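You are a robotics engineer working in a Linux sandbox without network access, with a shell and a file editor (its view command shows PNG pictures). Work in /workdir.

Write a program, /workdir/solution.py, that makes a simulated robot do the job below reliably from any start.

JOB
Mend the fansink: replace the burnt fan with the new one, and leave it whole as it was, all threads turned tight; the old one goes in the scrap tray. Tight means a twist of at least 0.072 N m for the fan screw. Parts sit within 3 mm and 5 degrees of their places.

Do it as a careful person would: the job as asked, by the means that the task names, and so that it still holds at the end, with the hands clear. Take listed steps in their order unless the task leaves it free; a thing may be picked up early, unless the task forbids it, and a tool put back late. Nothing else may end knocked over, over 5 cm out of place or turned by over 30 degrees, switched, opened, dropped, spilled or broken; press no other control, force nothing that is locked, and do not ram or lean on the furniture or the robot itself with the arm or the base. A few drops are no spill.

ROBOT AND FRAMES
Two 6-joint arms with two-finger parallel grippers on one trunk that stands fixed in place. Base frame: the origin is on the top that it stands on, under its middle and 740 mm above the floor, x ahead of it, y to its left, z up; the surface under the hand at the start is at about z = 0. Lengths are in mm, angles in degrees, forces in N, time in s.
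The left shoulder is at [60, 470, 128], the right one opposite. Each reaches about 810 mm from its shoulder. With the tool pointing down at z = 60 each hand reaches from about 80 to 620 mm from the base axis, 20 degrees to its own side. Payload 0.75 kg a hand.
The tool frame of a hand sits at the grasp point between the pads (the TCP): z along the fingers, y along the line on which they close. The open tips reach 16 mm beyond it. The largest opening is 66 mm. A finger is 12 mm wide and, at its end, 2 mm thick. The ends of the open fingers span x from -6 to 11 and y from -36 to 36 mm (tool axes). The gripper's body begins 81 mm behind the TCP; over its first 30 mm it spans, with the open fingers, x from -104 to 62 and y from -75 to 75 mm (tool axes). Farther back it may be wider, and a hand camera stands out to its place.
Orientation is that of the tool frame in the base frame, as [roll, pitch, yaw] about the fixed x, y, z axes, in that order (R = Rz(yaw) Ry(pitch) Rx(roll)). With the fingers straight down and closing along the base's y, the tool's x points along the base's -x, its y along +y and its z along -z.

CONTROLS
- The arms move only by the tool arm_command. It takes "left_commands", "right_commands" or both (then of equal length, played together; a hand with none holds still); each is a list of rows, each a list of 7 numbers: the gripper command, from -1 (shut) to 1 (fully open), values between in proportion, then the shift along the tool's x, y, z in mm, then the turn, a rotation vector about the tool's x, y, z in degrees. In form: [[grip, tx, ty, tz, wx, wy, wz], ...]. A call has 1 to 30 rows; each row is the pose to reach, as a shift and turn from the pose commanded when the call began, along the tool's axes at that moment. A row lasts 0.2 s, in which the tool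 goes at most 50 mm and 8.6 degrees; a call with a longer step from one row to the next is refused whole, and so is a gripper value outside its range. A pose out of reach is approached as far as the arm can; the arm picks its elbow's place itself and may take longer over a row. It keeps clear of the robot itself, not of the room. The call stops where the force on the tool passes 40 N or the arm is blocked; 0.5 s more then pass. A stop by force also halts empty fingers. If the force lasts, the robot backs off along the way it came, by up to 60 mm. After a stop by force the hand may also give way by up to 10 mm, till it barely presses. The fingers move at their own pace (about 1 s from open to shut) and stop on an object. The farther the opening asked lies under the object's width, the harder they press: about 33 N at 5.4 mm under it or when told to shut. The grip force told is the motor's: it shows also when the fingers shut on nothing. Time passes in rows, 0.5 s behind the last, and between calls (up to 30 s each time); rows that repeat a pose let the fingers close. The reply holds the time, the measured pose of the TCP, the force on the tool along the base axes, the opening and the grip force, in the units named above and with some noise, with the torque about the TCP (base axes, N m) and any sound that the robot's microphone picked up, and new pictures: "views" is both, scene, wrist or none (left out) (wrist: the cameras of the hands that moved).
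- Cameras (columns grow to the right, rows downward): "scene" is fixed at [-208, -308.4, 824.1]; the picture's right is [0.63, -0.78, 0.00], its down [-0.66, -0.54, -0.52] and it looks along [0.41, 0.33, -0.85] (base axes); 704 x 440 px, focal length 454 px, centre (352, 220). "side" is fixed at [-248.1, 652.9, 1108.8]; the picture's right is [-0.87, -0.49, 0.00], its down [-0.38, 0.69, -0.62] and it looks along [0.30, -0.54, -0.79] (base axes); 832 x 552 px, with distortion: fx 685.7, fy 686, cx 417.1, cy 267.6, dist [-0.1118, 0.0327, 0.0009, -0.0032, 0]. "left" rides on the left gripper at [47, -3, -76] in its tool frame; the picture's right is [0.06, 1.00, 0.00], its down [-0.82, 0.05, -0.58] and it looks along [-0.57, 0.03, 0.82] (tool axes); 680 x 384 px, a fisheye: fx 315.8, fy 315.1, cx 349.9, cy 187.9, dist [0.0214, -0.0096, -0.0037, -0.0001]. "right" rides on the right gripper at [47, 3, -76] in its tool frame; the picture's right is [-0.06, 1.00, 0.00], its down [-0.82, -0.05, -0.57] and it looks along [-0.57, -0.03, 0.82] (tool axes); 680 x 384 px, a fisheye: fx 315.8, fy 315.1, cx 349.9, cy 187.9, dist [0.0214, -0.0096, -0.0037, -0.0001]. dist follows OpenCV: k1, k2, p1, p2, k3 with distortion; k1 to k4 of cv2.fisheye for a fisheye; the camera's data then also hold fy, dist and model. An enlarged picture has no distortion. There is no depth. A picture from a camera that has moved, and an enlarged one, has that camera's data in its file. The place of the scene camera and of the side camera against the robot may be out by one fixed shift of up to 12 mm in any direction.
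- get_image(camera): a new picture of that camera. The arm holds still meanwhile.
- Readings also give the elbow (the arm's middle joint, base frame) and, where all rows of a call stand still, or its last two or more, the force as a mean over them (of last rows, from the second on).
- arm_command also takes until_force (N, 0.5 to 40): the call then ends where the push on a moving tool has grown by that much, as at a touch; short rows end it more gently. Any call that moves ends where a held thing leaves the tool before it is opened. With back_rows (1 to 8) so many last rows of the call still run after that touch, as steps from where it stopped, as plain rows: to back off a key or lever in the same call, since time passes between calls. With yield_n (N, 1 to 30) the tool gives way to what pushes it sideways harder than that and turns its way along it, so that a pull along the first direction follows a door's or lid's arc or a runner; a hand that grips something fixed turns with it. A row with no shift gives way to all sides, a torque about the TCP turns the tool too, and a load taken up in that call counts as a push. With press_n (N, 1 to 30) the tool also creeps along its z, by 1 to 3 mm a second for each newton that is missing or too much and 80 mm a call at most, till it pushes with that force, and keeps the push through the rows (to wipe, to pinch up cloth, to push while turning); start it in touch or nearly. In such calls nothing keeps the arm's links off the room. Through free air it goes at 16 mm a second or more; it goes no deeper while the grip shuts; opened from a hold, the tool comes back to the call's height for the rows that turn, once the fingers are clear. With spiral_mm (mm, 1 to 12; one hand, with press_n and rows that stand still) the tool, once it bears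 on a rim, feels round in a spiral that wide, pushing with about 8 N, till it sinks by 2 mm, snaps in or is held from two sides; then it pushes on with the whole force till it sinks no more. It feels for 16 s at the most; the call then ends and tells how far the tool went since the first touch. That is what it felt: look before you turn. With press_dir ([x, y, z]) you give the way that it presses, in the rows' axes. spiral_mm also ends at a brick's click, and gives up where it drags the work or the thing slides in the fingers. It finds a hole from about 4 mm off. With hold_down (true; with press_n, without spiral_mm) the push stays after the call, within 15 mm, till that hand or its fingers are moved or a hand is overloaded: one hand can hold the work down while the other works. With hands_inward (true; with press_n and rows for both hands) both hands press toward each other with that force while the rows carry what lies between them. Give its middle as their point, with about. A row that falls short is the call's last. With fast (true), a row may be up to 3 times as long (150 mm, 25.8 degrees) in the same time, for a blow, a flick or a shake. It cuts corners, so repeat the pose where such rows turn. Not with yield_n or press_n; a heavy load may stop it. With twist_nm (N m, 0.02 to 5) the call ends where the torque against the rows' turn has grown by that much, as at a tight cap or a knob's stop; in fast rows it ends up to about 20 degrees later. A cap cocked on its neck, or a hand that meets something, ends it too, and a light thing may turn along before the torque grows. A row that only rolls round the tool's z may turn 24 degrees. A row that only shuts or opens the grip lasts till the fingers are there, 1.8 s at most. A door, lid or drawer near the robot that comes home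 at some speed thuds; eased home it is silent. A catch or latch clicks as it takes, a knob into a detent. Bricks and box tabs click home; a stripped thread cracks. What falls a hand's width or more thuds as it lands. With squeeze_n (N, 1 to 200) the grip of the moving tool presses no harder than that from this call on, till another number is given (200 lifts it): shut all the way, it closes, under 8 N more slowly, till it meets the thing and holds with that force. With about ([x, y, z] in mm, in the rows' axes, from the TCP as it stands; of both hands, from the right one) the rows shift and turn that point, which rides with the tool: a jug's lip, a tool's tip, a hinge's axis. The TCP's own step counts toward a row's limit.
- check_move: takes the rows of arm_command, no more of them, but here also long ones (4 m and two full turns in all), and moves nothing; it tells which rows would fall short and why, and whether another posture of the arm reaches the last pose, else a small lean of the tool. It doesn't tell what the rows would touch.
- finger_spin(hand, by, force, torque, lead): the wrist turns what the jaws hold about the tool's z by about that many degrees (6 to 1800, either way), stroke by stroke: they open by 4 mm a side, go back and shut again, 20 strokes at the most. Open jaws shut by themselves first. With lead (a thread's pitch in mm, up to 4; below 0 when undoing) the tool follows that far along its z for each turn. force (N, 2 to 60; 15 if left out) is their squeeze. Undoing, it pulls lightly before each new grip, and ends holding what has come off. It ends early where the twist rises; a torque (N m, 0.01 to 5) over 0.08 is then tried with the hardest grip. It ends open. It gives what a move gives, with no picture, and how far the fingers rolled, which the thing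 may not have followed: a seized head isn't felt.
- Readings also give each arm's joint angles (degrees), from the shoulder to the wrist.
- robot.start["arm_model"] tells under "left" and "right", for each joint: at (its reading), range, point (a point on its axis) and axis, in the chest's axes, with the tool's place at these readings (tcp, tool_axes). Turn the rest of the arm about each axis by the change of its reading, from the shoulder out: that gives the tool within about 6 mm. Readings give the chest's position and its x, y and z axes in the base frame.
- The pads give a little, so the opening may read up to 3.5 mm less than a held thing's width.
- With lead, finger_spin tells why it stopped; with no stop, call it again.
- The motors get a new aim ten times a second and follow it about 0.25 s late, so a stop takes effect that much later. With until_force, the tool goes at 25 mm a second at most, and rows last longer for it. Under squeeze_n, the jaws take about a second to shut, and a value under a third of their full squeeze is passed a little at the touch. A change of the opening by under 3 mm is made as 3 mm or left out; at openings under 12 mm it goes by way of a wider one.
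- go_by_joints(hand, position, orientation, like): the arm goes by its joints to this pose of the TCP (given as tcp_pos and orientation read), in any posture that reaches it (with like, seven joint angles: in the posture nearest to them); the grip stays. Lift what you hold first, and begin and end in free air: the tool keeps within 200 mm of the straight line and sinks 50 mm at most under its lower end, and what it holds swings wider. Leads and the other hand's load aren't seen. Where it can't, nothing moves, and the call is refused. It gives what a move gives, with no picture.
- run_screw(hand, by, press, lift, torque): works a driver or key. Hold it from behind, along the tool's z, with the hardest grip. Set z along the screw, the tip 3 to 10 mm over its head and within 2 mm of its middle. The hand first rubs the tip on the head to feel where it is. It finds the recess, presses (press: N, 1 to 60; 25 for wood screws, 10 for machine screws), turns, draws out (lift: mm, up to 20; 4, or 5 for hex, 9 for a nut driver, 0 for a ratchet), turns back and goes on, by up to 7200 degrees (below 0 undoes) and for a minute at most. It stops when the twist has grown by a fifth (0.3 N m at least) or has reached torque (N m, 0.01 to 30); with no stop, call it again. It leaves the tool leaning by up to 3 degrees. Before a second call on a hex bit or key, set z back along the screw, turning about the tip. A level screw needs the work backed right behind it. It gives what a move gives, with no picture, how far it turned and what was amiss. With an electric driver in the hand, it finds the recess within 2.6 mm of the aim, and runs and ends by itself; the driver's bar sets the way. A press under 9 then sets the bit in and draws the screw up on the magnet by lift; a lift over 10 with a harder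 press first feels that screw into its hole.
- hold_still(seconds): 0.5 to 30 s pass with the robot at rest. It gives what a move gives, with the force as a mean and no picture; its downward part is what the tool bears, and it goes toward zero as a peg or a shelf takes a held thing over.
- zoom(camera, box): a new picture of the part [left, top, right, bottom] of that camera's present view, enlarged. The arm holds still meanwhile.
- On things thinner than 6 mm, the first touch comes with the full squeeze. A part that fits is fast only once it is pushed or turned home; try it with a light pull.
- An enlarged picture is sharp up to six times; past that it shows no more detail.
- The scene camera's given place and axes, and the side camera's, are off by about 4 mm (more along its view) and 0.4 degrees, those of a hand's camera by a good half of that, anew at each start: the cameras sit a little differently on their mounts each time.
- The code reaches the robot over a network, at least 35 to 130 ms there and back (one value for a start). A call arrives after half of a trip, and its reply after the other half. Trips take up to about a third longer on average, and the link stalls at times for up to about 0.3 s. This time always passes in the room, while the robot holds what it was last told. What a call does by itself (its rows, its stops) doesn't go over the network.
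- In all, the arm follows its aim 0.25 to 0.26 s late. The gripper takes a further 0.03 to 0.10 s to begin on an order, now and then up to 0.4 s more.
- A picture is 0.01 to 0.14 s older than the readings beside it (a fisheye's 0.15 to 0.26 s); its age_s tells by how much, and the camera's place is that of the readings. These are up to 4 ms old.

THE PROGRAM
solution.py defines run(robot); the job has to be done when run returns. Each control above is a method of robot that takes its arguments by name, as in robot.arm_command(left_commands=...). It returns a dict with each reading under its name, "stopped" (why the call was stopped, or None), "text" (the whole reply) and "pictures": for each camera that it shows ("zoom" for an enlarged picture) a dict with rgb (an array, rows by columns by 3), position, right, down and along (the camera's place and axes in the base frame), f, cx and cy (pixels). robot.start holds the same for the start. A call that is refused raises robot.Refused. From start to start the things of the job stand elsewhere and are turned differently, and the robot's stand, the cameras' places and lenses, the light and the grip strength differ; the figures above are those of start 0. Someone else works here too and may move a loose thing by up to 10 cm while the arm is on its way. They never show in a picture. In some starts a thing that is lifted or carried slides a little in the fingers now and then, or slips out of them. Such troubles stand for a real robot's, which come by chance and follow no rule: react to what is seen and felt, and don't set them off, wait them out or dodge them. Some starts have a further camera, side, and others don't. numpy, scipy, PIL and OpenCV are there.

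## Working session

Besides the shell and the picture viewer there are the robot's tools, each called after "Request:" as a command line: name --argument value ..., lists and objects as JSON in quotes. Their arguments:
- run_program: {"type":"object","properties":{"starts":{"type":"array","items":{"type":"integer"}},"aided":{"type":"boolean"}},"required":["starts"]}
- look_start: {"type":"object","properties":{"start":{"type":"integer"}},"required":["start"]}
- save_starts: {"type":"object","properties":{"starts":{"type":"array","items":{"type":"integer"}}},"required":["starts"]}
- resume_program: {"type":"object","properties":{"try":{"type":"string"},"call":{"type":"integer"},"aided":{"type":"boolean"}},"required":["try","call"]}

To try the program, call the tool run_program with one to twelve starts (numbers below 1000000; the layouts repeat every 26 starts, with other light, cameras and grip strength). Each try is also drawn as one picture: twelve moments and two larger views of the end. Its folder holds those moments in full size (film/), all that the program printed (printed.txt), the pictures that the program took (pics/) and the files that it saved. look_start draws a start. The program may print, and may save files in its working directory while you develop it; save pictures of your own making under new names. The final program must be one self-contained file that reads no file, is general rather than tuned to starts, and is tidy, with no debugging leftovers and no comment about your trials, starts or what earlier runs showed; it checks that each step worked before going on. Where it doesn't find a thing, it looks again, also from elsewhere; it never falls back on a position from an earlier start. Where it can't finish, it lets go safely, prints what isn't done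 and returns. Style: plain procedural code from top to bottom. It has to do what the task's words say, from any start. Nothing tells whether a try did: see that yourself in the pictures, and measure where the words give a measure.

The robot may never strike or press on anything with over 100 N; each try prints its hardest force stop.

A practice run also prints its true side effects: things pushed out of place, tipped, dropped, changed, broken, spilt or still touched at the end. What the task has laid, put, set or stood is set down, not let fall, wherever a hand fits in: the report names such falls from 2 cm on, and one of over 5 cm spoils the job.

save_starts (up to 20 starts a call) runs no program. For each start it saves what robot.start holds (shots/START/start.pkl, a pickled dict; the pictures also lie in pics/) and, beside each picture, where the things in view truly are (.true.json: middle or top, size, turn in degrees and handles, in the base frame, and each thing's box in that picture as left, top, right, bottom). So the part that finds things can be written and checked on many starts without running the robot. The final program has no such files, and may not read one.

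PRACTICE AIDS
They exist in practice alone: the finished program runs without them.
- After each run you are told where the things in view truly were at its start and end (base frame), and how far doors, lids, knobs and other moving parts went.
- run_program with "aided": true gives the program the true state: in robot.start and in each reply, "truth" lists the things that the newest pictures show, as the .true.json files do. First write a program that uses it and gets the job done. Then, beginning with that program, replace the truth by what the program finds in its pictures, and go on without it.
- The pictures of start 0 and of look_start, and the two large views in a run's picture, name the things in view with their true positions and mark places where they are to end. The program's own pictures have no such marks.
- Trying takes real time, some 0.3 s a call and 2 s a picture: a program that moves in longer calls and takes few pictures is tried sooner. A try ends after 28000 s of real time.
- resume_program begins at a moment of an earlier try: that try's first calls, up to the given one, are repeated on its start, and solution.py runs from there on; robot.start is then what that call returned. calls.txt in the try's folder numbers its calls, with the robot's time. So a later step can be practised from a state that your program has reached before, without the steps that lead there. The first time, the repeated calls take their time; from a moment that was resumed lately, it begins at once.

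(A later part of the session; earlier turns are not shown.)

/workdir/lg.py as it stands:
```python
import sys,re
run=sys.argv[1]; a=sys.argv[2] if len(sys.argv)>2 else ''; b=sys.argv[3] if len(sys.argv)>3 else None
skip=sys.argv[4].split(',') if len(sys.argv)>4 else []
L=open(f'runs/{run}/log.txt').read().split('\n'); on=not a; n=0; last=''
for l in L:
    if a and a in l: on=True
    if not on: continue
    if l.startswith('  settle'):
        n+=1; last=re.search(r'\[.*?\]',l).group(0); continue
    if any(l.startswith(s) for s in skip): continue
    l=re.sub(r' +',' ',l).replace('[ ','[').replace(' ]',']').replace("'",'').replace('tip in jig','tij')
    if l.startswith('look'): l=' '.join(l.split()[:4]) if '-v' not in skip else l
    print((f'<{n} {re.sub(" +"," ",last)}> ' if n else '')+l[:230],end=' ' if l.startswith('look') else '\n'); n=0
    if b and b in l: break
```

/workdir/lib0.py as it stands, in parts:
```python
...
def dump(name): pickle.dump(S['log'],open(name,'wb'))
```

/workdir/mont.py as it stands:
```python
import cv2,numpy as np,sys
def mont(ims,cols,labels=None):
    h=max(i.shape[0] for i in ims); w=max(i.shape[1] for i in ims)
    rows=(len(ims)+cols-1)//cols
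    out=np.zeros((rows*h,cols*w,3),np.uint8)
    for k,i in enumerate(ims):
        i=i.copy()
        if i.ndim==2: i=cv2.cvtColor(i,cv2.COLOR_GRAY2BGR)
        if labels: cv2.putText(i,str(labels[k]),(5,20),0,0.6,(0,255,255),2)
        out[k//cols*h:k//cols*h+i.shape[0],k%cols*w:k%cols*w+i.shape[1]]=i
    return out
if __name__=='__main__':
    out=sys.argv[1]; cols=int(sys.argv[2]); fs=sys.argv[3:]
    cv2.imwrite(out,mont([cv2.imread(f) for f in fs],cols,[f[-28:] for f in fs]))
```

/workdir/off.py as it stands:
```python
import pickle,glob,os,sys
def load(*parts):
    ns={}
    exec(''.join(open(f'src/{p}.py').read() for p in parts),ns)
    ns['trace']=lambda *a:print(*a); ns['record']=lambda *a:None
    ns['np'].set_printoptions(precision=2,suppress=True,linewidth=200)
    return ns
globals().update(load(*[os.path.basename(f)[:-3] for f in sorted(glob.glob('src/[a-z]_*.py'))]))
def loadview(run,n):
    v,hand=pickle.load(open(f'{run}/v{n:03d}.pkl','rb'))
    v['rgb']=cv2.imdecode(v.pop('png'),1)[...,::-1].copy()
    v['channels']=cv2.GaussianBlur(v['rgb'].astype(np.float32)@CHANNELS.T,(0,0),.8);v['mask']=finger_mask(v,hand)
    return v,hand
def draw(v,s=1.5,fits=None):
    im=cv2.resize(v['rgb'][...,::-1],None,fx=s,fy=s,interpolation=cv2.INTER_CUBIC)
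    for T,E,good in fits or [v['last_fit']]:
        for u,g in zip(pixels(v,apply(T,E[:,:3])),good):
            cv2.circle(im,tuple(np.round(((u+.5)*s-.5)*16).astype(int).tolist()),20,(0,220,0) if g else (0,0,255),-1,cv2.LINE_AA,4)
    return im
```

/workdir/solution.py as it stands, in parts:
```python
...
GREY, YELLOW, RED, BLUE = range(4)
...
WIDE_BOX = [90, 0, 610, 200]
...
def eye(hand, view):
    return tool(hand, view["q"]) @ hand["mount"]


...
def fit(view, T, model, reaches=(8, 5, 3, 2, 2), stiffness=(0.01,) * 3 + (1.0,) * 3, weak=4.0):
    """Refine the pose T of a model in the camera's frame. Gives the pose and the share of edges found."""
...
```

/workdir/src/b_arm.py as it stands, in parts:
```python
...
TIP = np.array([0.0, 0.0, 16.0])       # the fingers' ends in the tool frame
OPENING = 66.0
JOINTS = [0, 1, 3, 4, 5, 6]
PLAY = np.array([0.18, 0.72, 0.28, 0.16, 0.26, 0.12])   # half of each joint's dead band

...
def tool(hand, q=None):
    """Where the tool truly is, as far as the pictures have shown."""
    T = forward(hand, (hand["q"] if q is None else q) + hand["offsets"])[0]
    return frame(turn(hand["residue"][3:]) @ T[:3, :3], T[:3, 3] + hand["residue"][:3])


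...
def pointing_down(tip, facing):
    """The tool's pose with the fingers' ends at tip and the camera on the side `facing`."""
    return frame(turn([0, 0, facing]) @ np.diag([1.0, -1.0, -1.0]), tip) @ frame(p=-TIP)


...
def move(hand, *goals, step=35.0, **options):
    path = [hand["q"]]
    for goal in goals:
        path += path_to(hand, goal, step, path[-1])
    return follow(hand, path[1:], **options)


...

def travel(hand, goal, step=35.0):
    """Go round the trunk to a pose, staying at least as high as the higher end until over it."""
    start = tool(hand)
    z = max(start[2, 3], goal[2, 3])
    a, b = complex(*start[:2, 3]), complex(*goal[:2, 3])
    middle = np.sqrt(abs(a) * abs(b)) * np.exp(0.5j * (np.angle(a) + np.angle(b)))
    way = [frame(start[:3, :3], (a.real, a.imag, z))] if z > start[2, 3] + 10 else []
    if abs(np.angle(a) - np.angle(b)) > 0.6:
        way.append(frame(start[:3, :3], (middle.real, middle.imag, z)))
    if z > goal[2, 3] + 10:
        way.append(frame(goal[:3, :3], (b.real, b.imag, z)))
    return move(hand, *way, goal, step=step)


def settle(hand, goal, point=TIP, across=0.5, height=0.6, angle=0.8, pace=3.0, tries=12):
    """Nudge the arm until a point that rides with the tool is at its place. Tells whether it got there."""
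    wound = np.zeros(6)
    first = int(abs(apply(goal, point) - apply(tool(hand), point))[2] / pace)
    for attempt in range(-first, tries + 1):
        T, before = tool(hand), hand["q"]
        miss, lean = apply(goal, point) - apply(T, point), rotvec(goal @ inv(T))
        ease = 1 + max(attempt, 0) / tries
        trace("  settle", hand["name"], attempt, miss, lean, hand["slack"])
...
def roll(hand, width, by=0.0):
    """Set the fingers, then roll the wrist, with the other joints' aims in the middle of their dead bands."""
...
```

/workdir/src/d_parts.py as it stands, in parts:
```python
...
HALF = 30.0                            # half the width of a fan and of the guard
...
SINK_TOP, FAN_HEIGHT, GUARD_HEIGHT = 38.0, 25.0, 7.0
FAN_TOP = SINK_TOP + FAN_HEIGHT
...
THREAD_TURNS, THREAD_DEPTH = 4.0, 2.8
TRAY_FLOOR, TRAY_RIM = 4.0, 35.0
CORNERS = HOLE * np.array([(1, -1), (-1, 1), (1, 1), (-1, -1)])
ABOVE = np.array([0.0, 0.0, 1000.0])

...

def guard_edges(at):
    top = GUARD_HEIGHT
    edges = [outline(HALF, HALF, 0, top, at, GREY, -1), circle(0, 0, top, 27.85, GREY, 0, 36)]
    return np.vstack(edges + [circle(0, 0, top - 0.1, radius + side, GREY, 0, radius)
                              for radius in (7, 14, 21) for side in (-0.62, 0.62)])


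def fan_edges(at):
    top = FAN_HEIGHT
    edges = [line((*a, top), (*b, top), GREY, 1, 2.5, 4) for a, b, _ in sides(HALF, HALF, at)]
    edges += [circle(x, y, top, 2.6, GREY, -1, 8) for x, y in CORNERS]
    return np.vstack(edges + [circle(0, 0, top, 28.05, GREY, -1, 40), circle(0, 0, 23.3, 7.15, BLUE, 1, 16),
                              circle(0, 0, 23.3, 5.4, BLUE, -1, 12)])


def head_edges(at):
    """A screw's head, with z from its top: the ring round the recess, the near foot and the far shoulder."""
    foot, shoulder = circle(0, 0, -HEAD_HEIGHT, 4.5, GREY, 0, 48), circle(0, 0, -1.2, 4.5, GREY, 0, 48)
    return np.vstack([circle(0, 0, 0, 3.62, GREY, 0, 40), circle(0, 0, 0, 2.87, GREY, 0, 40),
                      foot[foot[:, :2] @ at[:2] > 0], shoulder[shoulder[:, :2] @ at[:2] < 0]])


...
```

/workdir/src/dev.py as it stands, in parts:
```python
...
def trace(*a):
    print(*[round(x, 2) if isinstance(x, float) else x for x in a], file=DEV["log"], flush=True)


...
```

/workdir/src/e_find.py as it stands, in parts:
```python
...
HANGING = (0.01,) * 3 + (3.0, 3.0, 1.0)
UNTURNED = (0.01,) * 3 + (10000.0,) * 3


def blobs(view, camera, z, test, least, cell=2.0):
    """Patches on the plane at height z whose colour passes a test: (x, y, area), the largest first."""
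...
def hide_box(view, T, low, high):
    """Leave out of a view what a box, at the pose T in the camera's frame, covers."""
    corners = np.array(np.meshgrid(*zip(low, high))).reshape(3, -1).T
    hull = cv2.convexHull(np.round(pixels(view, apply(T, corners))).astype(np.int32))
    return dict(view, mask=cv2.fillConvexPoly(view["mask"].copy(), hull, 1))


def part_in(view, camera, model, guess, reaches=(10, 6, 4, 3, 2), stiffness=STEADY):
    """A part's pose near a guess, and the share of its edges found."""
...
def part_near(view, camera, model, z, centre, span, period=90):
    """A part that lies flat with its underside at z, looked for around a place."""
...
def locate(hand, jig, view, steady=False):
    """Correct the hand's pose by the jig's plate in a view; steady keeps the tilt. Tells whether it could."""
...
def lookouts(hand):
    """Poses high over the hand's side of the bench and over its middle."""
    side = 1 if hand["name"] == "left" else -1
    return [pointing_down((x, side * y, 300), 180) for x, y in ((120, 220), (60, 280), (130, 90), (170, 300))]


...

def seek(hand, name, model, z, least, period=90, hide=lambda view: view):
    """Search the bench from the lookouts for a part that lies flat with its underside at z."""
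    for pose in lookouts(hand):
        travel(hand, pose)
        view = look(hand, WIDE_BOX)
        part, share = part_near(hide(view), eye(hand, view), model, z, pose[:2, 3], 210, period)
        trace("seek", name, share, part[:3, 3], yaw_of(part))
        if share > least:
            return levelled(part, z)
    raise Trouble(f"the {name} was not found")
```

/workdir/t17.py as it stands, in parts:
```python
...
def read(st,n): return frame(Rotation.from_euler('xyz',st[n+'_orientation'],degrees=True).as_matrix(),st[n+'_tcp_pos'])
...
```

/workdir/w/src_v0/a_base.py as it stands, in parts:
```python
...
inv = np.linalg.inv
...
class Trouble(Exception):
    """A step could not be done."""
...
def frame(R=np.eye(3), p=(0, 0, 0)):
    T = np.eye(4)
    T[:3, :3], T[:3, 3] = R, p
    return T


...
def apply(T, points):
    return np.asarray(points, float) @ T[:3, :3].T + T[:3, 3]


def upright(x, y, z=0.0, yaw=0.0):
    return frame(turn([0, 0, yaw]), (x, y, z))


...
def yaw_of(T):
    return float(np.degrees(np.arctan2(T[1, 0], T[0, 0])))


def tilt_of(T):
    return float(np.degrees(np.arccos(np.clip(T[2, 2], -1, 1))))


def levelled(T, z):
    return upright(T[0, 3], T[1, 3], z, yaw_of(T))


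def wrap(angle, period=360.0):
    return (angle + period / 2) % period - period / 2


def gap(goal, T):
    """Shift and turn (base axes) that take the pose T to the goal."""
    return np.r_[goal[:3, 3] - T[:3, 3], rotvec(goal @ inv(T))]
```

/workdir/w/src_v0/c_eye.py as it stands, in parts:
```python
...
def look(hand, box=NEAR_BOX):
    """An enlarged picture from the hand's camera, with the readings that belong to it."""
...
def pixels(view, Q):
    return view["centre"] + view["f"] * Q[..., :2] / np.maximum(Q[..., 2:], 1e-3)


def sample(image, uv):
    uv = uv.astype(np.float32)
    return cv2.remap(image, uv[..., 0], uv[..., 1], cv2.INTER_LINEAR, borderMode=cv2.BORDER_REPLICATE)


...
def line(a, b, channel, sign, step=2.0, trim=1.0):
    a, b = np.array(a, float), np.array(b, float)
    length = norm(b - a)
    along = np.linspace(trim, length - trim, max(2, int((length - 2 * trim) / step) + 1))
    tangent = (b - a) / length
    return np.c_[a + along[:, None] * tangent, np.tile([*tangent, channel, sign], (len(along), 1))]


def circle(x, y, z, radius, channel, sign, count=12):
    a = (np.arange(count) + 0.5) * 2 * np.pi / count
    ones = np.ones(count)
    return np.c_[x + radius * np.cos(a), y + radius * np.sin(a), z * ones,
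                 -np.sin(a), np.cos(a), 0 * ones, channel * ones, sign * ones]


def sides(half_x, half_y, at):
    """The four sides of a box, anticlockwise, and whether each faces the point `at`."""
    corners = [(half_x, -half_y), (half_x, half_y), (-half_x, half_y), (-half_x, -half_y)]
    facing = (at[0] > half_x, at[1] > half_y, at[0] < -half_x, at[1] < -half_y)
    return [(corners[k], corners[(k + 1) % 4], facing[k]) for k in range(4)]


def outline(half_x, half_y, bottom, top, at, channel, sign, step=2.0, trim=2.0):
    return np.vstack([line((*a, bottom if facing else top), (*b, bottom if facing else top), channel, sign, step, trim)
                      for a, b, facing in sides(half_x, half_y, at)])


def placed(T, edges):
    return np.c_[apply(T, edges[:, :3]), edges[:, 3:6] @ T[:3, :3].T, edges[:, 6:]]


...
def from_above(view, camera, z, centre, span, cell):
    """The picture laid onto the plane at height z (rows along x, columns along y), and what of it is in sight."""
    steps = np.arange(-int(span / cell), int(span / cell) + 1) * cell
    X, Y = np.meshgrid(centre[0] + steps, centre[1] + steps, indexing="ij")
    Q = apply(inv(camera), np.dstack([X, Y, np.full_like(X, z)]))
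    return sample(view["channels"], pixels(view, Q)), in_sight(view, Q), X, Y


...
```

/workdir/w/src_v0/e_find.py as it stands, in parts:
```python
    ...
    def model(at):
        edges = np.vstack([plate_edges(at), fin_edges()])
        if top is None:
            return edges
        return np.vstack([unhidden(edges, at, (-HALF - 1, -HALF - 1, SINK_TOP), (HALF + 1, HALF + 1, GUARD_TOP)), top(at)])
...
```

View /workdir/w/a.png

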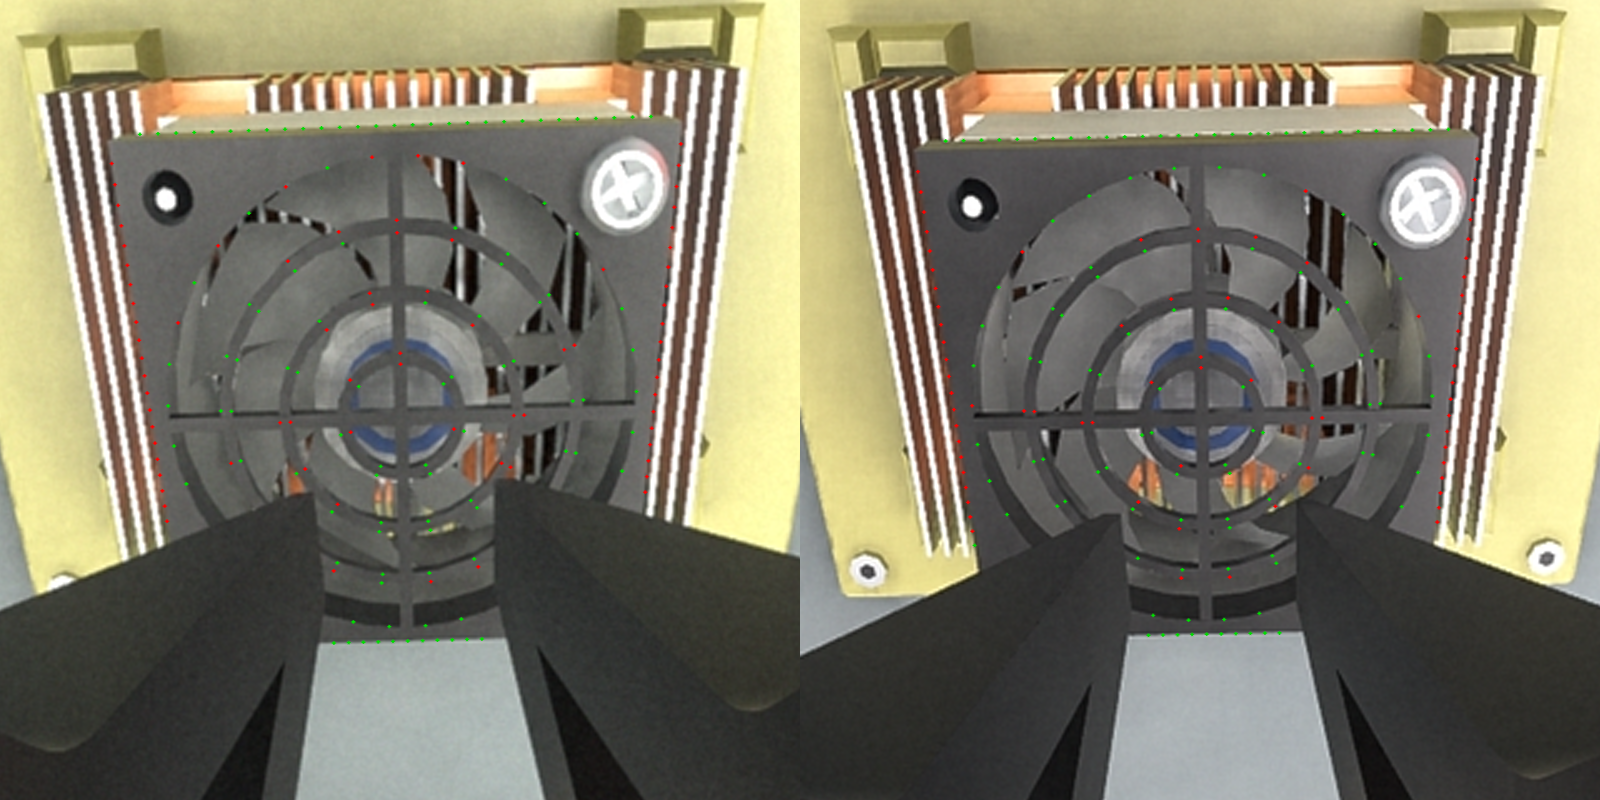

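```bash
cd /workdir && cat > t38.py <<'E'
from off import *
def mk(side,spokes):
    def m(at):
        top = GUARD_HEIGHT
        edges = [line((*a, 0 if f else top), (*b, 0 if f else top), GREY, -1 if f else side, 2, 2) for a,b,f in sides(HALF,HALF,at)]+[circle(0, 0, top, 27.85, GREY, 0, 36)]
        edges += [circle(0, 0, top - 0.1, radius + s, GREY, 0, radius) for radius in (7, 14, 21) for s in (-0.62, 0.62)]
        if spokes:
            for k in range(4):
                edges+=[placed(upright(0,0,0,90*k),line((r-1.5,s,top-0.1),(r+1.5,s,top-0.1),GREY,0,3,0)) for r in (10.5,17.5,24.5) for s in (-spokes,spokes)]
        return np.vstack(edges)
    return m
V=[]
for run in sorted(glob.glob('runs/020_start*')):
    if not os.path.exists(run+'/s1.pkl'): continue
    jig=pickle.load(open(run+'/s1.pkl','rb'))[2]; ph=0
    for l in open(run+'/log.txt'):
        if l.startswith('SAVE'): ph+=1
        if l.startswith('look'): n=int(l.split()[1])
        if l.startswith('on jig guard') or (l.startswith('guard 0') and '] [' in l):
            v,h=loadview(run,n)
            if apply(tool(h,v['q']),TIP)[2]<200:
                locate.__globals__['trace']=lambda *a:None; locate(h,jig,v); V.append((ph>=3,l.startswith('on'),v,eye(h,v),jig))
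print(len(V))
for name,m in (('now',mk(-1,0)),('side0',mk(0,0)),('side0+sp',mk(0,.62)),('sp',mk(-1,.62))):
    for white in (False,True):
      for on in (True,False):
        R=[]
        for w,o,v,c,jig in V:
            if w==white and o==on:
                P=jig@upright(0,0,FAN_TOP); G,s=part_in(v,c,m,P,(8,5,3,2,2)); R.append((s,*gap(G,P)[:3]))
        R=np.array(R); print(name,'white' if white else 'burnt','top' if on else 'corner',len(R),'share min/mean',R[:,0].min().round(2),R[:,0].mean().round(2),'z range',R[:,3].min().round(2),R[:,3].max().round(2),'sd',R[:,1:].std(0))
E
python3 t38.py
```

```text
136
now burnt top 20 share min/mean 0.66 0.76 z range -0.93 0.04 sd [0.19 0.27 0.25]
now burnt corner 44 share min/mean 0.59 0.71 z range -0.35 0.38 sd [0.29 0.32 0.17]
now white top 18 share min/mean 0.58 0.7 z range -0.88 2.77 sd [0.38 0.4  0.75]
now white corner 54 share min/mean 0.59 0.72 z range -0.25 0.22 sd [0.38 0.46 0.11]
side0 burnt top 20 share min/mean 0.72 0.81 z range -0.84 0.06 sd [0.19 0.27 0.24]
side0 burnt corner 44 share min/mean 0.69 0.78 z range -0.35 0.33 sd [0.29 0.32 0.16]
side0 white top 18 share min/mean 0.58 0.76 z range -0.75 2.77 sd [0.37 0.39 0.74]
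side0 white corner 54 share min/mean 0.46 0.76 z range -0.19 0.22 sd [0.38 0.46 0.11]
side0+sp burnt top 20 share min/mean 0.7 0.79 z range -0.89 0.06 sd [0.19 0.27 0.25]
side0+sp burnt corner 44 share min/mean 0.62 0.7 z range -0.35 0.36 sd [0.29 0.32 0.17]
side0+sp white top 18 share min/mean 0.67 0.76 z range -0.74 0.03 sd [0.33 0.39 0.23]
side0+sp white corner 54 share min/mean 0.45 0.71 z range -0.19 0.22 sd [0.38 0.46 0.11]
sp burnt top 20 share min/mean 0.66 0.75 z range -0.92 0.06 sd [0.19 0.27 0.25]
sp burnt corner 44 share min/mean 0.51 0.64 z range -0.35 0.41 sd [0.29 0.32 0.18]
sp white top 18 share min/mean 0.61 0.71 z range -0.83 0.05 sd [0.33 0.39 0.25]
sp white corner 54 share min/mean 0.53 0.67 z range -0.25 0.22 sd [0.38 0.46 0.11]
```

```bash
cd /workdir && python3 - <<'E'
s=open('src/d_parts.py').read()
a=s.index('def guard_edges('); b=s.index('def fan_edges')
s=s[:a]+'''def guard_edges(at):
    top, wires = GUARD_HEIGHT, GUARD_HEIGHT - 0.1
    edges = [outline(HALF, HALF, 0, top, at, GREY, -1), circle(0, 0, top, 27.85, GREY, 0, 36)]
    for side in (-0.62, 0.62):
        for radius in (7, 14, 21):
            spoke = line((radius + 2, side, wires), (radius + 5, side, wires), GREY, 0, 3, 0)
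            edges.append(circle(0, 0, wires, radius + side, GREY, 0, radius))
            edges += [placed(upright(0, 0, 0, yaw), spoke) for yaw in (0, 90, 180, 270)]
    return np.vstack(edges)


'''+s[b:]
open('src/d_parts.py','w').write(s)
E
cat > t39.py <<'E'
from off import *
import mont
TY={0:-91,4:129,7:-78,8:-95,9:-139,11:38,12:69,16:-91,17:-115}
items=[]
for s,ty in TY.items():
    run=f'runs/020_start{s}'; ph=0
    for l in open(run+'/log.txt'):
        if l.startswith('SAVE'): ph+=1
        if l.startswith('look'): n=int(l.split()[1])
        if ph==2 and (l.startswith('fan ') or l.startswith('take')):
            v,h=loadview(run,n); c=eye(h,v)
            F,sh=part_near(v,c,fan_edges,0,apply(tool(h,v['q']),TIP)[:2],30)
            k=round(wrap(ty-yaw_of(F))/90); F=F@upright(0,0,0,90*k)
            items.append((s,l[:3],v,inv(F)@c))
pickle.dump(items,open('w/fans.pkl','wb'))
ims=[];lab=[];acc=[]
for s,kind,v,c in items:
    flat=from_above(v,c,22,(0,0),32,0.2)[0][...,0]; acc.append(flat)
    if kind=='fan': ims.append(np.dstack([np.clip(flat,0,255).astype(np.uint8)]*3)); lab.append(f'{s} {np.degrees(np.arctan2(c[1,3],c[0,3])):.0f}')
ims.append(np.dstack([np.clip(np.mean(acc,0),0,255).astype(np.uint8)]*3)); lab.append('mean')
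cv2.imwrite('w/a.png',mont.mont(ims,5,lab))
E
python3 t39.py
```

```text
(no output)
```

View /workdir/w/a.png

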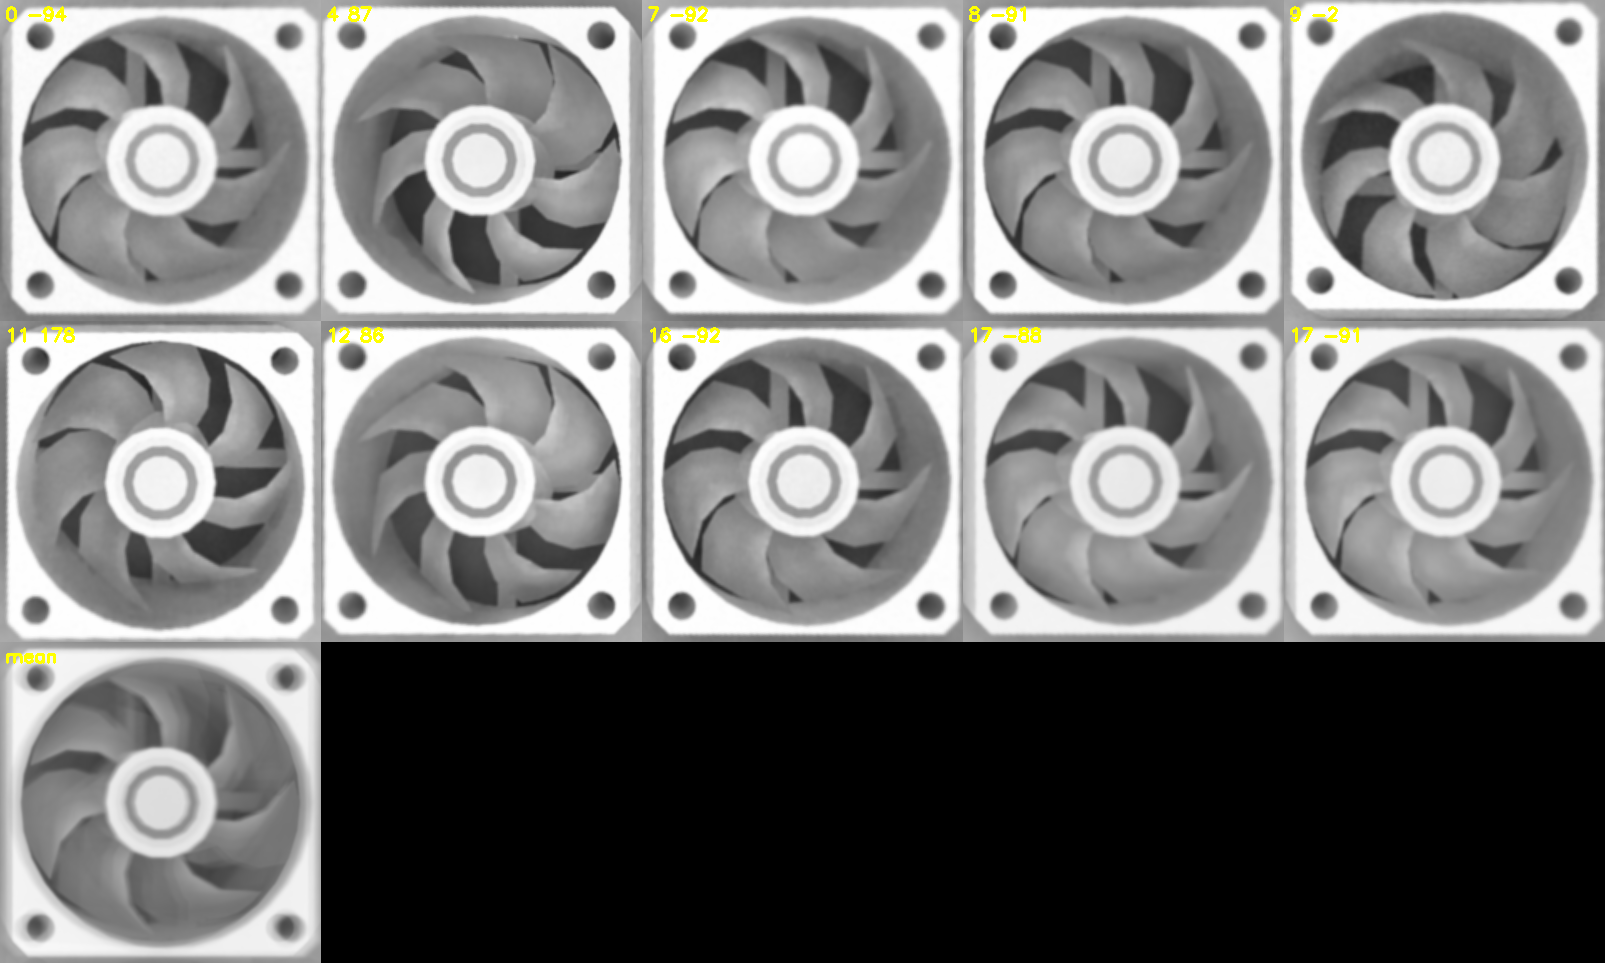

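```bash
cd /workdir && cat > t40.py <<'E'
from off import *
items=pickle.load(open('w/fans.pkl','rb'))
P=360/7; A=np.arange(0,7*100)*P/100
def polar(v,c,r,z):
    Q=apply(inv(c),np.c_[r*np.cos(np.radians(A)),r*np.sin(np.radians(A)),0*A+z])
    g=sample(v['channels'],pixels(v,Q)[None])[0,:,0]; d=np.roll(g,-2)-np.roll(g,2); return (d/(abs(d)+5)).reshape(7,100).mean(0)
for r in (12,14,16,18,20,22,24):
    best=[]
    for z in np.arange(16,24.1,0.5):
        m=np.mean([polar(v,c,r,z) for s,k,v,c in items],0); best.append((m.min(),z,m.argmin()*P/100,m.max(),m.argmax()*P/100))
    print(r,np.round(min(best),2),np.round(max(best,key=lambda b:b[3]),2))
E
python3 t40.py
```

```text
12 [-0.74 21.   22.11  0.3  16.46] [-0.59 20.   22.11  0.31 15.94]
14 [-0.85 21.   23.66  0.44 17.49] [-0.62 19.   23.66  0.48 15.43]
16 [-0.86 21.   25.2   0.43 18.51] [-0.44 18.   26.23  0.49 15.94]
18 [-0.86 21.   29.31  0.45 22.63] [-0.44 18.   28.8   0.47 20.57]
20 [-0.86 21.   32.91  0.46 26.74] [-0.67 19.   32.4   0.5  25.2 ]
22 [-0.8  20.5  37.03  0.45 31.89] [-0.8  20.5  37.03  0.45 31.89]
24 [-0.79 20.5  42.17  0.35 37.54] [-0.78 21.   42.69  0.35 38.06]
```

```bash
cd /workdir && grep -H "LOST\|^fins\|tray is at" runs/020_start*/log.txt | sed 's/runs.020_start//; s/.log.txt//' | tr '\n' ';' | cut -c1-1500; echo; python3 lg.py 020_start17 "SAVE s2" "SAVE s3" NOTE,locate,mount | cut -c1-200; cat > t41.py <<'E'
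from off import *
locate.__globals__['trace']=lambda *a:None
for run in sorted(glob.glob('runs/020_start*')):
    if not os.path.exists(run+'/s2.pkl'): continue
    jig=pickle.load(open(run+'/s1.pkl','rb'))[2]; ph=0; first=False; o=[]
    for l in open(run+'/log.txt'):
        if l.startswith('SAVE'): ph+=1; first=ph==2
        if l.startswith('look'): n=int(l.split()[1])
        if l.startswith('fins') or (first and l.startswith('locate')):
            v,h=loadview(run,n)
            if ph==1:
                held=inv(pointing_down((0,0,0),180))@upright(-2,0,12)
                v=hide_box(v,inv(h['mount'])@held,(-32.5,-32.5,-26),(32.5,32.5,11))
            ok=locate(h,jig,v,ph==1); first=False
            S,s=part_in(v,eye(h,v),fin_edges,jig,(4,3,2),(100,0.01,100,1000,1000,1))
            o+=[ok,round(s,2),len(v['last_fit'][1]),gap(S,jig)[[1,5]]]
    print(run[9:],*o)
print(h['range'])
E
python3 t41.py
```

```text
0:fins 0.14;0:tray is at 1382 654 1.0 0.0;11:fins 0.16;11:tray is at 1348 801 1.0 0.0;12:fins 0.13;12:tray is at 1190 402 1.0 0.0;16:fins 0.12;16:tray is at 1313 492 1.0 0.07;17:fins 0.1;17:tray is at 1200 520 1.0 0.0;17:LOST a part is not where it was;4:fins 0.09;4:tray is at 1267 500 1.0 0.06;7:fins 0.17;7:tray is at 1430 704 1.0 0.0;8:fins 0.12;8:tray is at 1393 476 1.0 0.04;9:fins 0.13;9:tray is at 1355 519 1.0 0.06;

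SAVE s2.pkl t 302.7
look 22 t 306.2 look 23 t 311.2 seek new fan 0.88 [168.6 -150.09 4.95] 63.4
look 24 t 316.7 fan 0.99 [172.18 -153.49 0.86]
look 25 t 320.9 take 0.03 [-0.99 -1.22 6.22 0. -0. -0.21]
LOST a part is not where it was
look 26 t 326.4 on jig fan_edges 0.27 [-2.56 0.36 -0.44 -0. -0. -0.01]
look 27 t 332.4 seek new fan 0.89 [124.22 -203.51 3.61] 60.93
look 28 t 337.7 fan 0.99 [125.31 -203.58 0.42]
look 29 t 341.9 take 0.93 [0.19 -0.11 -0.03 0. 0. 0.03]
<12 [-0.01 0.32 0.13]> look 30 t 353.2 load 0.85 [-0.39 -0.76 0.03 0.15 -0.01 0.14] [(w fan, 130, -202, 13, -117, 0), (guard, 1, 195, 33, -90, 0), (t fan, 1, 195, 17, -90, 0)]
look 31 t 359.1 load 0.84 [0. -0.01 0.02 0.06 -0.01 0.03] [(w fan, 108, 0, 88, -90, 0), (guard, 1, 195, 33, -90, 0), (t fan, 1, 195, 17, -90, 0)]
<6 [-0.31 -0.09 -0.51]> look 32 t 364.4 load 0.84 [0. -0.01 0.01 0.01 -0. -0.01] [(w fan, 110, 0, 84, -90, 0), (guard, 1, 195, 33, -90, 0), (t fan, 1, 195, 17, -90, 0)]
<10 [-0.01 -0.44 -1.81]> entered True [-0.01 -0.44 -28.31 -0.01 0.03 0.04] [-0.4 0.7 5.]
<14 [-0.26 0.49 -0.46]> look 33 t 382.7 load 0.8 [0.03 0.01 -0.05 -0.02 0.02 -0.] [(w fan, 110, -1, 51, -90, 0), (guard, 1, 195, 33, -90, 0), (t fan, 1, 195, 17, -90, 0)]
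home [-0.23 0.33 -0.51 0.37 -0.02 -0.09] [-0.5 2.48 7.86]
<5 [-0.23 0.72 0.56]> look 34 t 390.6 on jig fan_edges 0.96 [-0.29 -0.43 0.59 0. 0.01 0.04]
SAVE s3.pkl t 396.2
start0 True 0.84 32 [-0.1  -0.12] True 1.0 149 [-0.24  0.08]
start11 True 0.0 108 [-0. -0.] True 1.0 142 [0.26 0.  ]
start12 True 0.0 106 [ 0. -0.] True 1.0 162 [0.4  0.02]
start16 True 0.81 32 [0.49 0.01] True 1.0 144 [0.3  0.01]
start17 True 0.0 108 [-0.  0.] True 1.0 141 [-0.43 -0.01]
start4 True 0.0 106 [0. 0.] True 1.0 146 [0.58 0.  ]
start7 True 0.0 109 [0. 0.] True 0.99 158 [0.6  0.02]
start8 True 0.0 106 [ 0. -0.] True 1.0 152 [-0.23  0.15]
start9 True 0.56 32 [ 0.34 -0.05] True 1.0 144 [0.24 0.01]
[[-175.  175.]
 [-104.   70.]
 [   2.  178.]
 [-175.  175.]
 [-105.  126.]
 [-175.  175.]]
```

```bash
cd /workdir && python3 lg.py 019_start2 "SAVE s2" "TROUBLE" locate,mount | cut -c1-420 | tail -12; grep -h "^load" runs/020_start*/log.txt | awk '{gsub(/[\[\]]/," "); if (sqrt($3*$3+$4*$4+$5*$5)>1.2 || sqrt($6*$6+$7*$7+$8*$8)>1.2) print}' | cut -c1-200
```

```text
look 31 t 362.2 on jig fan_edges 0.37 [-1.58 0.13 1.05 -0. -0. 0.02]
look 32 t 368.6 seek new fan 0.96 [89.19 -290.65 3.18] 44.31
look 33 t 374.1 fan 0.99 [89.22 -294.4 -0.45]
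look 34 t 378.0 take 0.99 [-0.13 -0.35 -0.08 0.01 -0.01 0.06]
<22 [ 0.62 0.9 -0.23]> LOST the fingers missed a part
look 35 t 402.8 on jig fan_edges 0.26 [-1.18 0.7 0.66 0. -0. 0.03]
look 36 t 408.5 seek new fan 0.91 [89.24 -291.15 6.33] 44.38
look 37 t 414.1 fan 1.0 [89.68 -294.06 -0.41]
look 38 t 418.1 take 0.97 [-0.26 -0.28 -0.05 0. -0. 0.09]
<23 [ 0. -0.04 -0.99]> LOST the fingers missed a part
look 39 t 443.8 on jig fan_edges 0.26 [-0.97 0.81 0.63 -0. -0. 0.02]
TROUBLE the new fan does not get onto the heat sink
load 0.64   0.83  1.1   0.01  0.06  0.09 -0.08   ('w fan', 110, 1, 51, 0, 0), ('guard', 68, 229, 33, -90, 0), ('screw', 44, 253, 24, 142, 1), ('screw', 93, 204, 24, 130, 2), ('t fan', 68, 229, 17, -90
```

```bash
cd /workdir && python3 lg.py 019_start2 "SAVE s2" "LOST" locate,mount | cut -c1-520; python3 lg.py 020_start11 "SAVE s3" "SAVE s4" locate,mount | cut -c1-130;  grep -n "draw_off\|def take" w/src_v0/*.py | head
```

```text
SAVE s2.pkl t 276.4
look 22 t 279.6 look 23 t 285.8 seek new fan 0.93 [91.38 -290.96 2.28] 39.91
look 24 t 291.1 fan 1.0 [91.77 -294. -0.82]
look 25 t 295.0 take 0.98 [-0.52 -0.37 0.52 0.01 -0.01 -0.03]
<22 [-0.4 -0.74 -1.5 ]> LOST the fingers missed a part
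SAVE s3.pkl t 365.7
look 31 t 367.9 guard 0.83 [69.55 228.19 28.25]
look 32 t 372.1 take 0.77 [-0.42 0.16 0.27 -0. 0. 0.]
<7 [ 0.64 -0.53 -0.53]> look 33 t 379.6 load 0.64 [0.83 1.1 0.01 0.06 0.09 -0.08] [(w fan, 110, 1, 51, 0, 0), (guard, 68, 229, 33,
<10 [ 0.75 -0.9 1.14]> look 34 t 391.9 load 0.82 [0. 0.01 0.03 -0.03 -0.04 0.01] [(w fan, 110, 1, 51, 0, 0), (guard, 107, 3, 103, 
<6 [-0.22 0.37 0.93]> look 35 t 397.4 load 0.81 [-0.01 -0.01 0.01 -0.03 -0.02 -0.] [(w fan, 110, 1, 51, 0, 0), (guard, 110, 0, 102
<8 [ 0.77 0.1 -1.39]> entered True [0.77 0.1 -29.89 -0.14 -0.01 0.05] [0.8 3.2 1.2]
<15 [0.01 0.42 0.22]> look 36 t 415.7 load 0.73 [0.01 0.03 -0.09 -0.01 -0.04 -0.01] [(w fan, 110, 1, 51, 0, 0), (guard, 110, 0, 67
home [0.02 0.49 0.13 0.06 -0.08 -0.] [0.15 -5.65 7.63]
<3 [ 0.13 -0.33 2.42]> look 37 t 422.2 on jig guard_edges 0.74 [0.15 0.02 -0.32 -0. -0. 0.1]
SAVE s4.pkl t 428.2
w/src_v0/b_arm.py:61:def take_readings(hand, reply):
```

```bash
cd /workdir && grep -n "NOTE\|^load\|LOST" runs/019_start2/log.txt | cut -c1-380 | tail -9
```

```text
165:load 0.63 [-0.06 -0.   -0.01  0.    0.02 -0.07] [('w fan', 107, -288, 13, -47, 0), ('guard', 110, 0, 111, -90, 1), ('screw', 86, 24, 99, 151, 1), ('screw', 135, -25, 98, 150, 1), ('t fan', 110, 0, 95, -90, 1)]
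168:load 0.59 [-0.   -0.01  0.01 -0.02 -0.06 -0.03] [('w fan', 107, -288, 13, -47, 0), ('guard', 75, 254, 105, -90, 1), ('screw', 51, 277, 92, 151, 1), ('screw', 100, 229, 93, 150, 1), ('t fan', 75, 253, 89, -90, 1)]
171:load 0.59 [ 0.05  0.02 -0.06  0.07 -0.01  0.02] [('w fan', 107, -288, 13, -47, 0), ('guard', 94, 245, 43, -90, 0), ('screw', 70, 269, 31, 151, 0), ('screw', 119, 220, 31, 150, 0), ('t fan', 94, 245, 27, -90, 0)]
217:LOST the fingers missed a part
251:load 0.91 [ 0.38 -0.53 -0.15 -0.06 -0.   -0.03] [('w fan', 108, -289, 13, -47, 0), ('guard', 93, 249, 33, -90, 0), ('screw', 118, 223, 24, 149, 0), ('t fan', 93, 249, 17, -90, 0)]
252:NOTE t 356.7 right tip [  91.55 -294.88   94.92] w 0.0 stopped in row 8 (right hand): the held thing left the tool; the commanded pose is now the measured one ['stopped in row 8 (right hand): the held thing left the tool; the commanded pose is now the measured one']
253:LOST a part slipped out of the fingers
285:LOST the fingers missed a part
319:LOST the fingers missed a part
```

```bash
cd /workdir && cp -r src w/src_v1 && python3 - <<'E'
import re
def sub(f,old,new):
    s=open('src/'+f).read(); assert old in s,(f,old); open('src/'+f,'w').write(s.replace(old,new))
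def between(f,a,b,new):
    s=open('src/'+f).read(); i=s.index(a); j=s.index(b,i) if b else len(s); open('src/'+f,'w').write(s[:i]+new+s[j:])

between('a_base.py','def tilt_of','def levelled','')
sub('b_arm.py','OPENING = 66.0\n','OPENING = 66.0\nCRUISE = 200.0                         # the tool\'s height on long ways\n')
between('b_arm.py','def travel(','def settle(','''def travel(hand, goal, step=35.0):
    """Go round the trunk to a pose, up first and down last."""
    start = tool(hand)
    z = float(np.median([start[2, 3], goal[2, 3], CRUISE]))
    a, b = complex(*start[:2, 3]), complex(*goal[:2, 3])
    middle = np.sqrt(abs(a) * abs(b)) * np.exp(0.5j * (np.angle(a) + np.angle(b)))
    way = [frame(start[:3, :3], (a.real, a.imag, z))] if z > start[2, 3] + 10 else []
    if abs(np.angle(a) - np.angle(b)) > 0.6:
        way.append(frame(start[:3, :3], (middle.real, middle.imag, z)))
    if z > goal[2, 3] + 10:
        way.append(frame(goal[:3, :3], (b.real, b.imag, z)))
    return move(hand, *way, goal, step=step)


''')
sub('d_parts.py','def head_edges(','''def blade_edges(at):
    """The upper edges of a fan's seven blades, which tell its four quarter turns apart."""
    points = [(4.5, -11.1, 21), (6.8, -14.5, 21), (10.9, -16.8, 21), (16.2, -17.7, 21)]
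    blade = np.vstack([line(a, b, GREY, -1, 1.5, 0.5) for a, b in zip(points, points[1:])])
    return np.vstack([placed(upright(0, 0, 0, k * 360 / 7), blade) for k in range(7)])


def head_edges(''')
sub('e_find.py','UNTURNED = (0.01,) * 3 + (10000.0,) * 3\n','UNTURNED = (0.01,) * 3 + (10000.0,) * 3\nFIXED = (10000.0,) * 6\n')
between('e_find.py','def seek(',None,'''def seek(hand, name, model, heights, least, period=90, hide=lambda view: view):
    """Search the bench from the lookouts for a part that lies flat at one of these heights. Gives it and the view."""
    for pose in lookouts(hand):
        travel(hand, pose)
        view = look(hand, WIDE_BOX)
        fits = [(*part_near(hide(view), eye(hand, view), model, z, pose[:2, 3], 210, period), z) for z in heights]
        part, share, z = max(fits, key=lambda f: f[1] - abs(f[0][2, 3] - f[2]) / 100)
        trace("seek", name, share, part[:3, 3], yaw_of(part))
        if share > least:
            return levelled(part, z), view
    raise Trouble(f"the {name} was not found")


def look_closely(hand, model, rough, top):
    """Look at a part from near by. Gives its pose, the share of its edges found, and the view."""
    travel(hand, pointing_down(apply(rough, (0, 0, top + 60)), 180))
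    view = look(hand)
    part, share = part_near(view, eye(hand, view), model, rough[2, 3], rough[:2, 3], 40)
    trace("closely", model.__name__, share, part[:3, 3], yaw_of(part))
    return levelled(part, part[2, 3]), share, view


def find_guard(hand, expected):
    """The guard and a view of it: where it is expected, else on the bench, on a fan or on the fansink."""
    for attempt in range(3):
        if attempt:
            expected = seek(hand, "guard", guard_edges, (2, FAN_HEIGHT + 2, FAN_TOP), 0.5)[0]
        guard, share, view = look_closely(hand, guard_edges, expected, GUARD_HEIGHT)
        if share > 0.55:
            return guard, view
    raise Trouble("the guard was not found")


def find_new_fan(hand):
    """The new fan, with the quarter turn that its blades show, and the red handles that stand about."""
    for _ in range(3):
        rough, view = seek(hand, "new fan", fan_edges, (0,), 0.75)
        handles = [blob[:2] for blob in blobs(view, eye(hand, view), HANDLE_TOP, is_red, 300)]
        fan, share, view = look_closely(hand, fan_edges, rough, FAN_HEIGHT)
        if share > 0.7:
            ways = [fan @ upright(0, 0, 0, yaw) for yaw in (0, 90, 180, 270)]
            trace("blades", [round(fit(view, inv(eye(hand, view)) @ way, blade_edges, (3,), FIXED)[1], 2) for way in ways], np.array(handles))
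            return max(ways, key=lambda way: fit(view, inv(eye(hand, view)) @ way, blade_edges, (3,), FIXED)[1]), handles
    raise Trouble("the new fan was not found")
''')
sub('d_parts.py','TRAY_FLOOR, TRAY_RIM = 4.0, 35.0\n','TRAY_FLOOR, TRAY_RIM = 4.0, 35.0\nHANDLE_TOP, HANDLE_RADIUS = 134.0, 15.0\n')
E
cat > t42.py <<'E'
from off import *
items=pickle.load(open('w/fans.pkl','rb'))
for s,k,v,c in items:
    if k=='fan': print(s,[round(fit(v,inv(c)@upright(0,0,0,90+y),blade_edges,(3,),FIXED)[1],2) for y in (0,90,180,270)])
for s in (0,4,7,8,9,11,12,16,17):
    run=f'runs/020_start{s}'
    for l in open(run+'/log.txt'):
        if l.startswith('look'): n=int(l.split()[1])
        if l.startswith('seek new'):
            v,h=loadview(run,n); print(s,np.array(blobs(v,eye(h,v),134,is_red,300)).round().tolist())
E
python3 t42.py
```

```text
0 [0.95, 0.0, 0.02, 0.05]
4 [0.9, 0.0, 0.05, 0.02]
7 [0.94, 0.0, 0.05, 0.05]
8 [0.95, 0.0, 0.02, 0.06]
9 [0.97, 0.0, 0.06, 0.06]
11 [0.94, 0.0, 0.03, 0.03]
12 [0.92, 0.02, 0.05, 0.1]
16 [0.95, 0.0, 0.02, 0.03]
17 [0.94, 0.0, 0.06, 0.06]
17 [0.97, 0.0, 0.02, 0.06]
0 [[132.0, 63.0, 4734.0], [-14.0, -270.0, 612.0], [97.0, -129.0, 506.0]]
4 [[86.0, 37.0, 3906.0], [87.0, -73.0, 2958.0], [-1.0, -227.0, 766.0], [151.0, -452.0, 362.0]]
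7 [[159.0, 87.0, 2122.0], [95.0, -97.0, 918.0], [-1.0, -230.0, 730.0], [66.0, -57.0, 632.0], [153.0, -456.0, 448.0]]
8 [[95.0, -78.0, 6984.0], [484.0, -120.0, 710.0], [485.0, -71.0, 660.0], [79.0, 7.0, 512.0]]
9 [[51.0, 11.0, 3076.0], [199.0, 88.0, 1664.0], [3.0, -239.0, 578.0], [102.0, -104.0, 384.0]]
11 [[188.0, 42.0, 3110.0], [87.0, 29.0, 736.0], [102.0, -103.0, 584.0], [-7.0, -231.0, 576.0]]
12 [[97.0, -69.0, 6448.0], [168.0, 94.0, 870.0], [-12.0, -222.0, 660.0], [128.0, -455.0, 474.0], [74.0, 38.0, 332.0]]
16 [[104.0, -81.0, 6634.0], [70.0, 21.0, 2512.0], [181.0, 86.0, 1688.0], [-1.0, -239.0, 764.0]]
17 [[26.0, 136.0, 11652.0], [92.0, -7.0, 5236.0], [169.0, 143.0, 1598.0], [189.0, 239.0, 702.0], [446.0, 140.0, 390.0], [477.0, 18.0, 328.0]]
17 [[95.0, -80.0, 5298.0], [187.0, 73.0, 2762.0], [-8.0, -231.0, 804.0], [61.0, 8.0, 720.0]]
```

```bash
cd /workdir && cat > t43.py <<'E'
from off import *
def handle(flat): return (flat[..., RED] > 0.2 * flat[..., GREY] + 8) & (flat[..., RED] > 1.5 * flat[..., YELLOW])
for s in (0,4,7,8,9,11,12,16,17):
    run=f'runs/020_start{s}'
    for l in open(run+'/log.txt'):
        if l.startswith('look'): n=int(l.split()[1])
        if l.startswith('seek new'):
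            v,h=loadview(run,n); c=eye(h,v); y=-283 if s==0 else -233
            uv=pixels(v,apply(inv(c),[(-10,y,134)]))[0].astype(int)
            print(s,n,np.array(blobs(v,c,134,handle,150)).round().tolist(),uv,v['rgb'].shape,v['rgb'][max(uv[1],0),uv[0]],apply(tool(h,v['q']),TIP))
E
python3 t43.py
```

```text
0 23 [[132.0, 63.0, 4694.0], [-14.0, -270.0, 588.0]] [231 122] (680, 680, 3) [224 124 124] [ 119.88 -221.46  302.57]
4 24 [[85.0, 37.0, 3834.0], [-1.0, -227.0, 748.0]] [301 121] (680, 680, 3) [255 173 168] [ 118.85 -220.75  305.33]
7 23 [[-5.0, -231.0, 564.0]] [311 122] (680, 680, 3) [254 143 145] [ 120.14 -224.66  303.5 ]
8 23 [[80.0, 7.0, 504.0]] [329  40] (680, 680, 3) [32 31 30] [ 132.7  -230.37  295.6 ]
9 23 [[51.0, 11.0, 3042.0], [3.0, -240.0, 570.0]] [307 127] (680, 680, 3) [190 186 200] [ 115.81 -221.95  305.13]
11 23 [[87.0, 29.0, 732.0], [-7.0, -231.0, 548.0]] [316  96] (680, 680, 3) [255 167 171] [ 120.88 -225.83  300.33]
12 23 [[-13.0, -222.0, 570.0], [74.0, 38.0, 312.0]] [307 117] (680, 680, 3) [224  57  52] [ 119.75 -222.66  302.36]
16 23 [[70.0, 21.0, 2444.0], [-1.0, -239.0, 704.0]] [306  99] (680, 680, 3) [241 111 104] [ 120.22 -221.49  302.25]
17 23 [[25.0, 137.0, 11396.0], [445.0, 139.0, 310.0], [-11.0, -213.0, 154.0], [1.0, -176.0, 152.0]] [-17 155] (680, 680, 3) [233 112  99] [109.77  -7.58 293.04]
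17 27 [[60.0, 8.0, 702.0], [-13.0, -231.0, 570.0]] [318  91] (680, 680, 3) [235 162 153] [ 120.46 -227.55  299.41]
```

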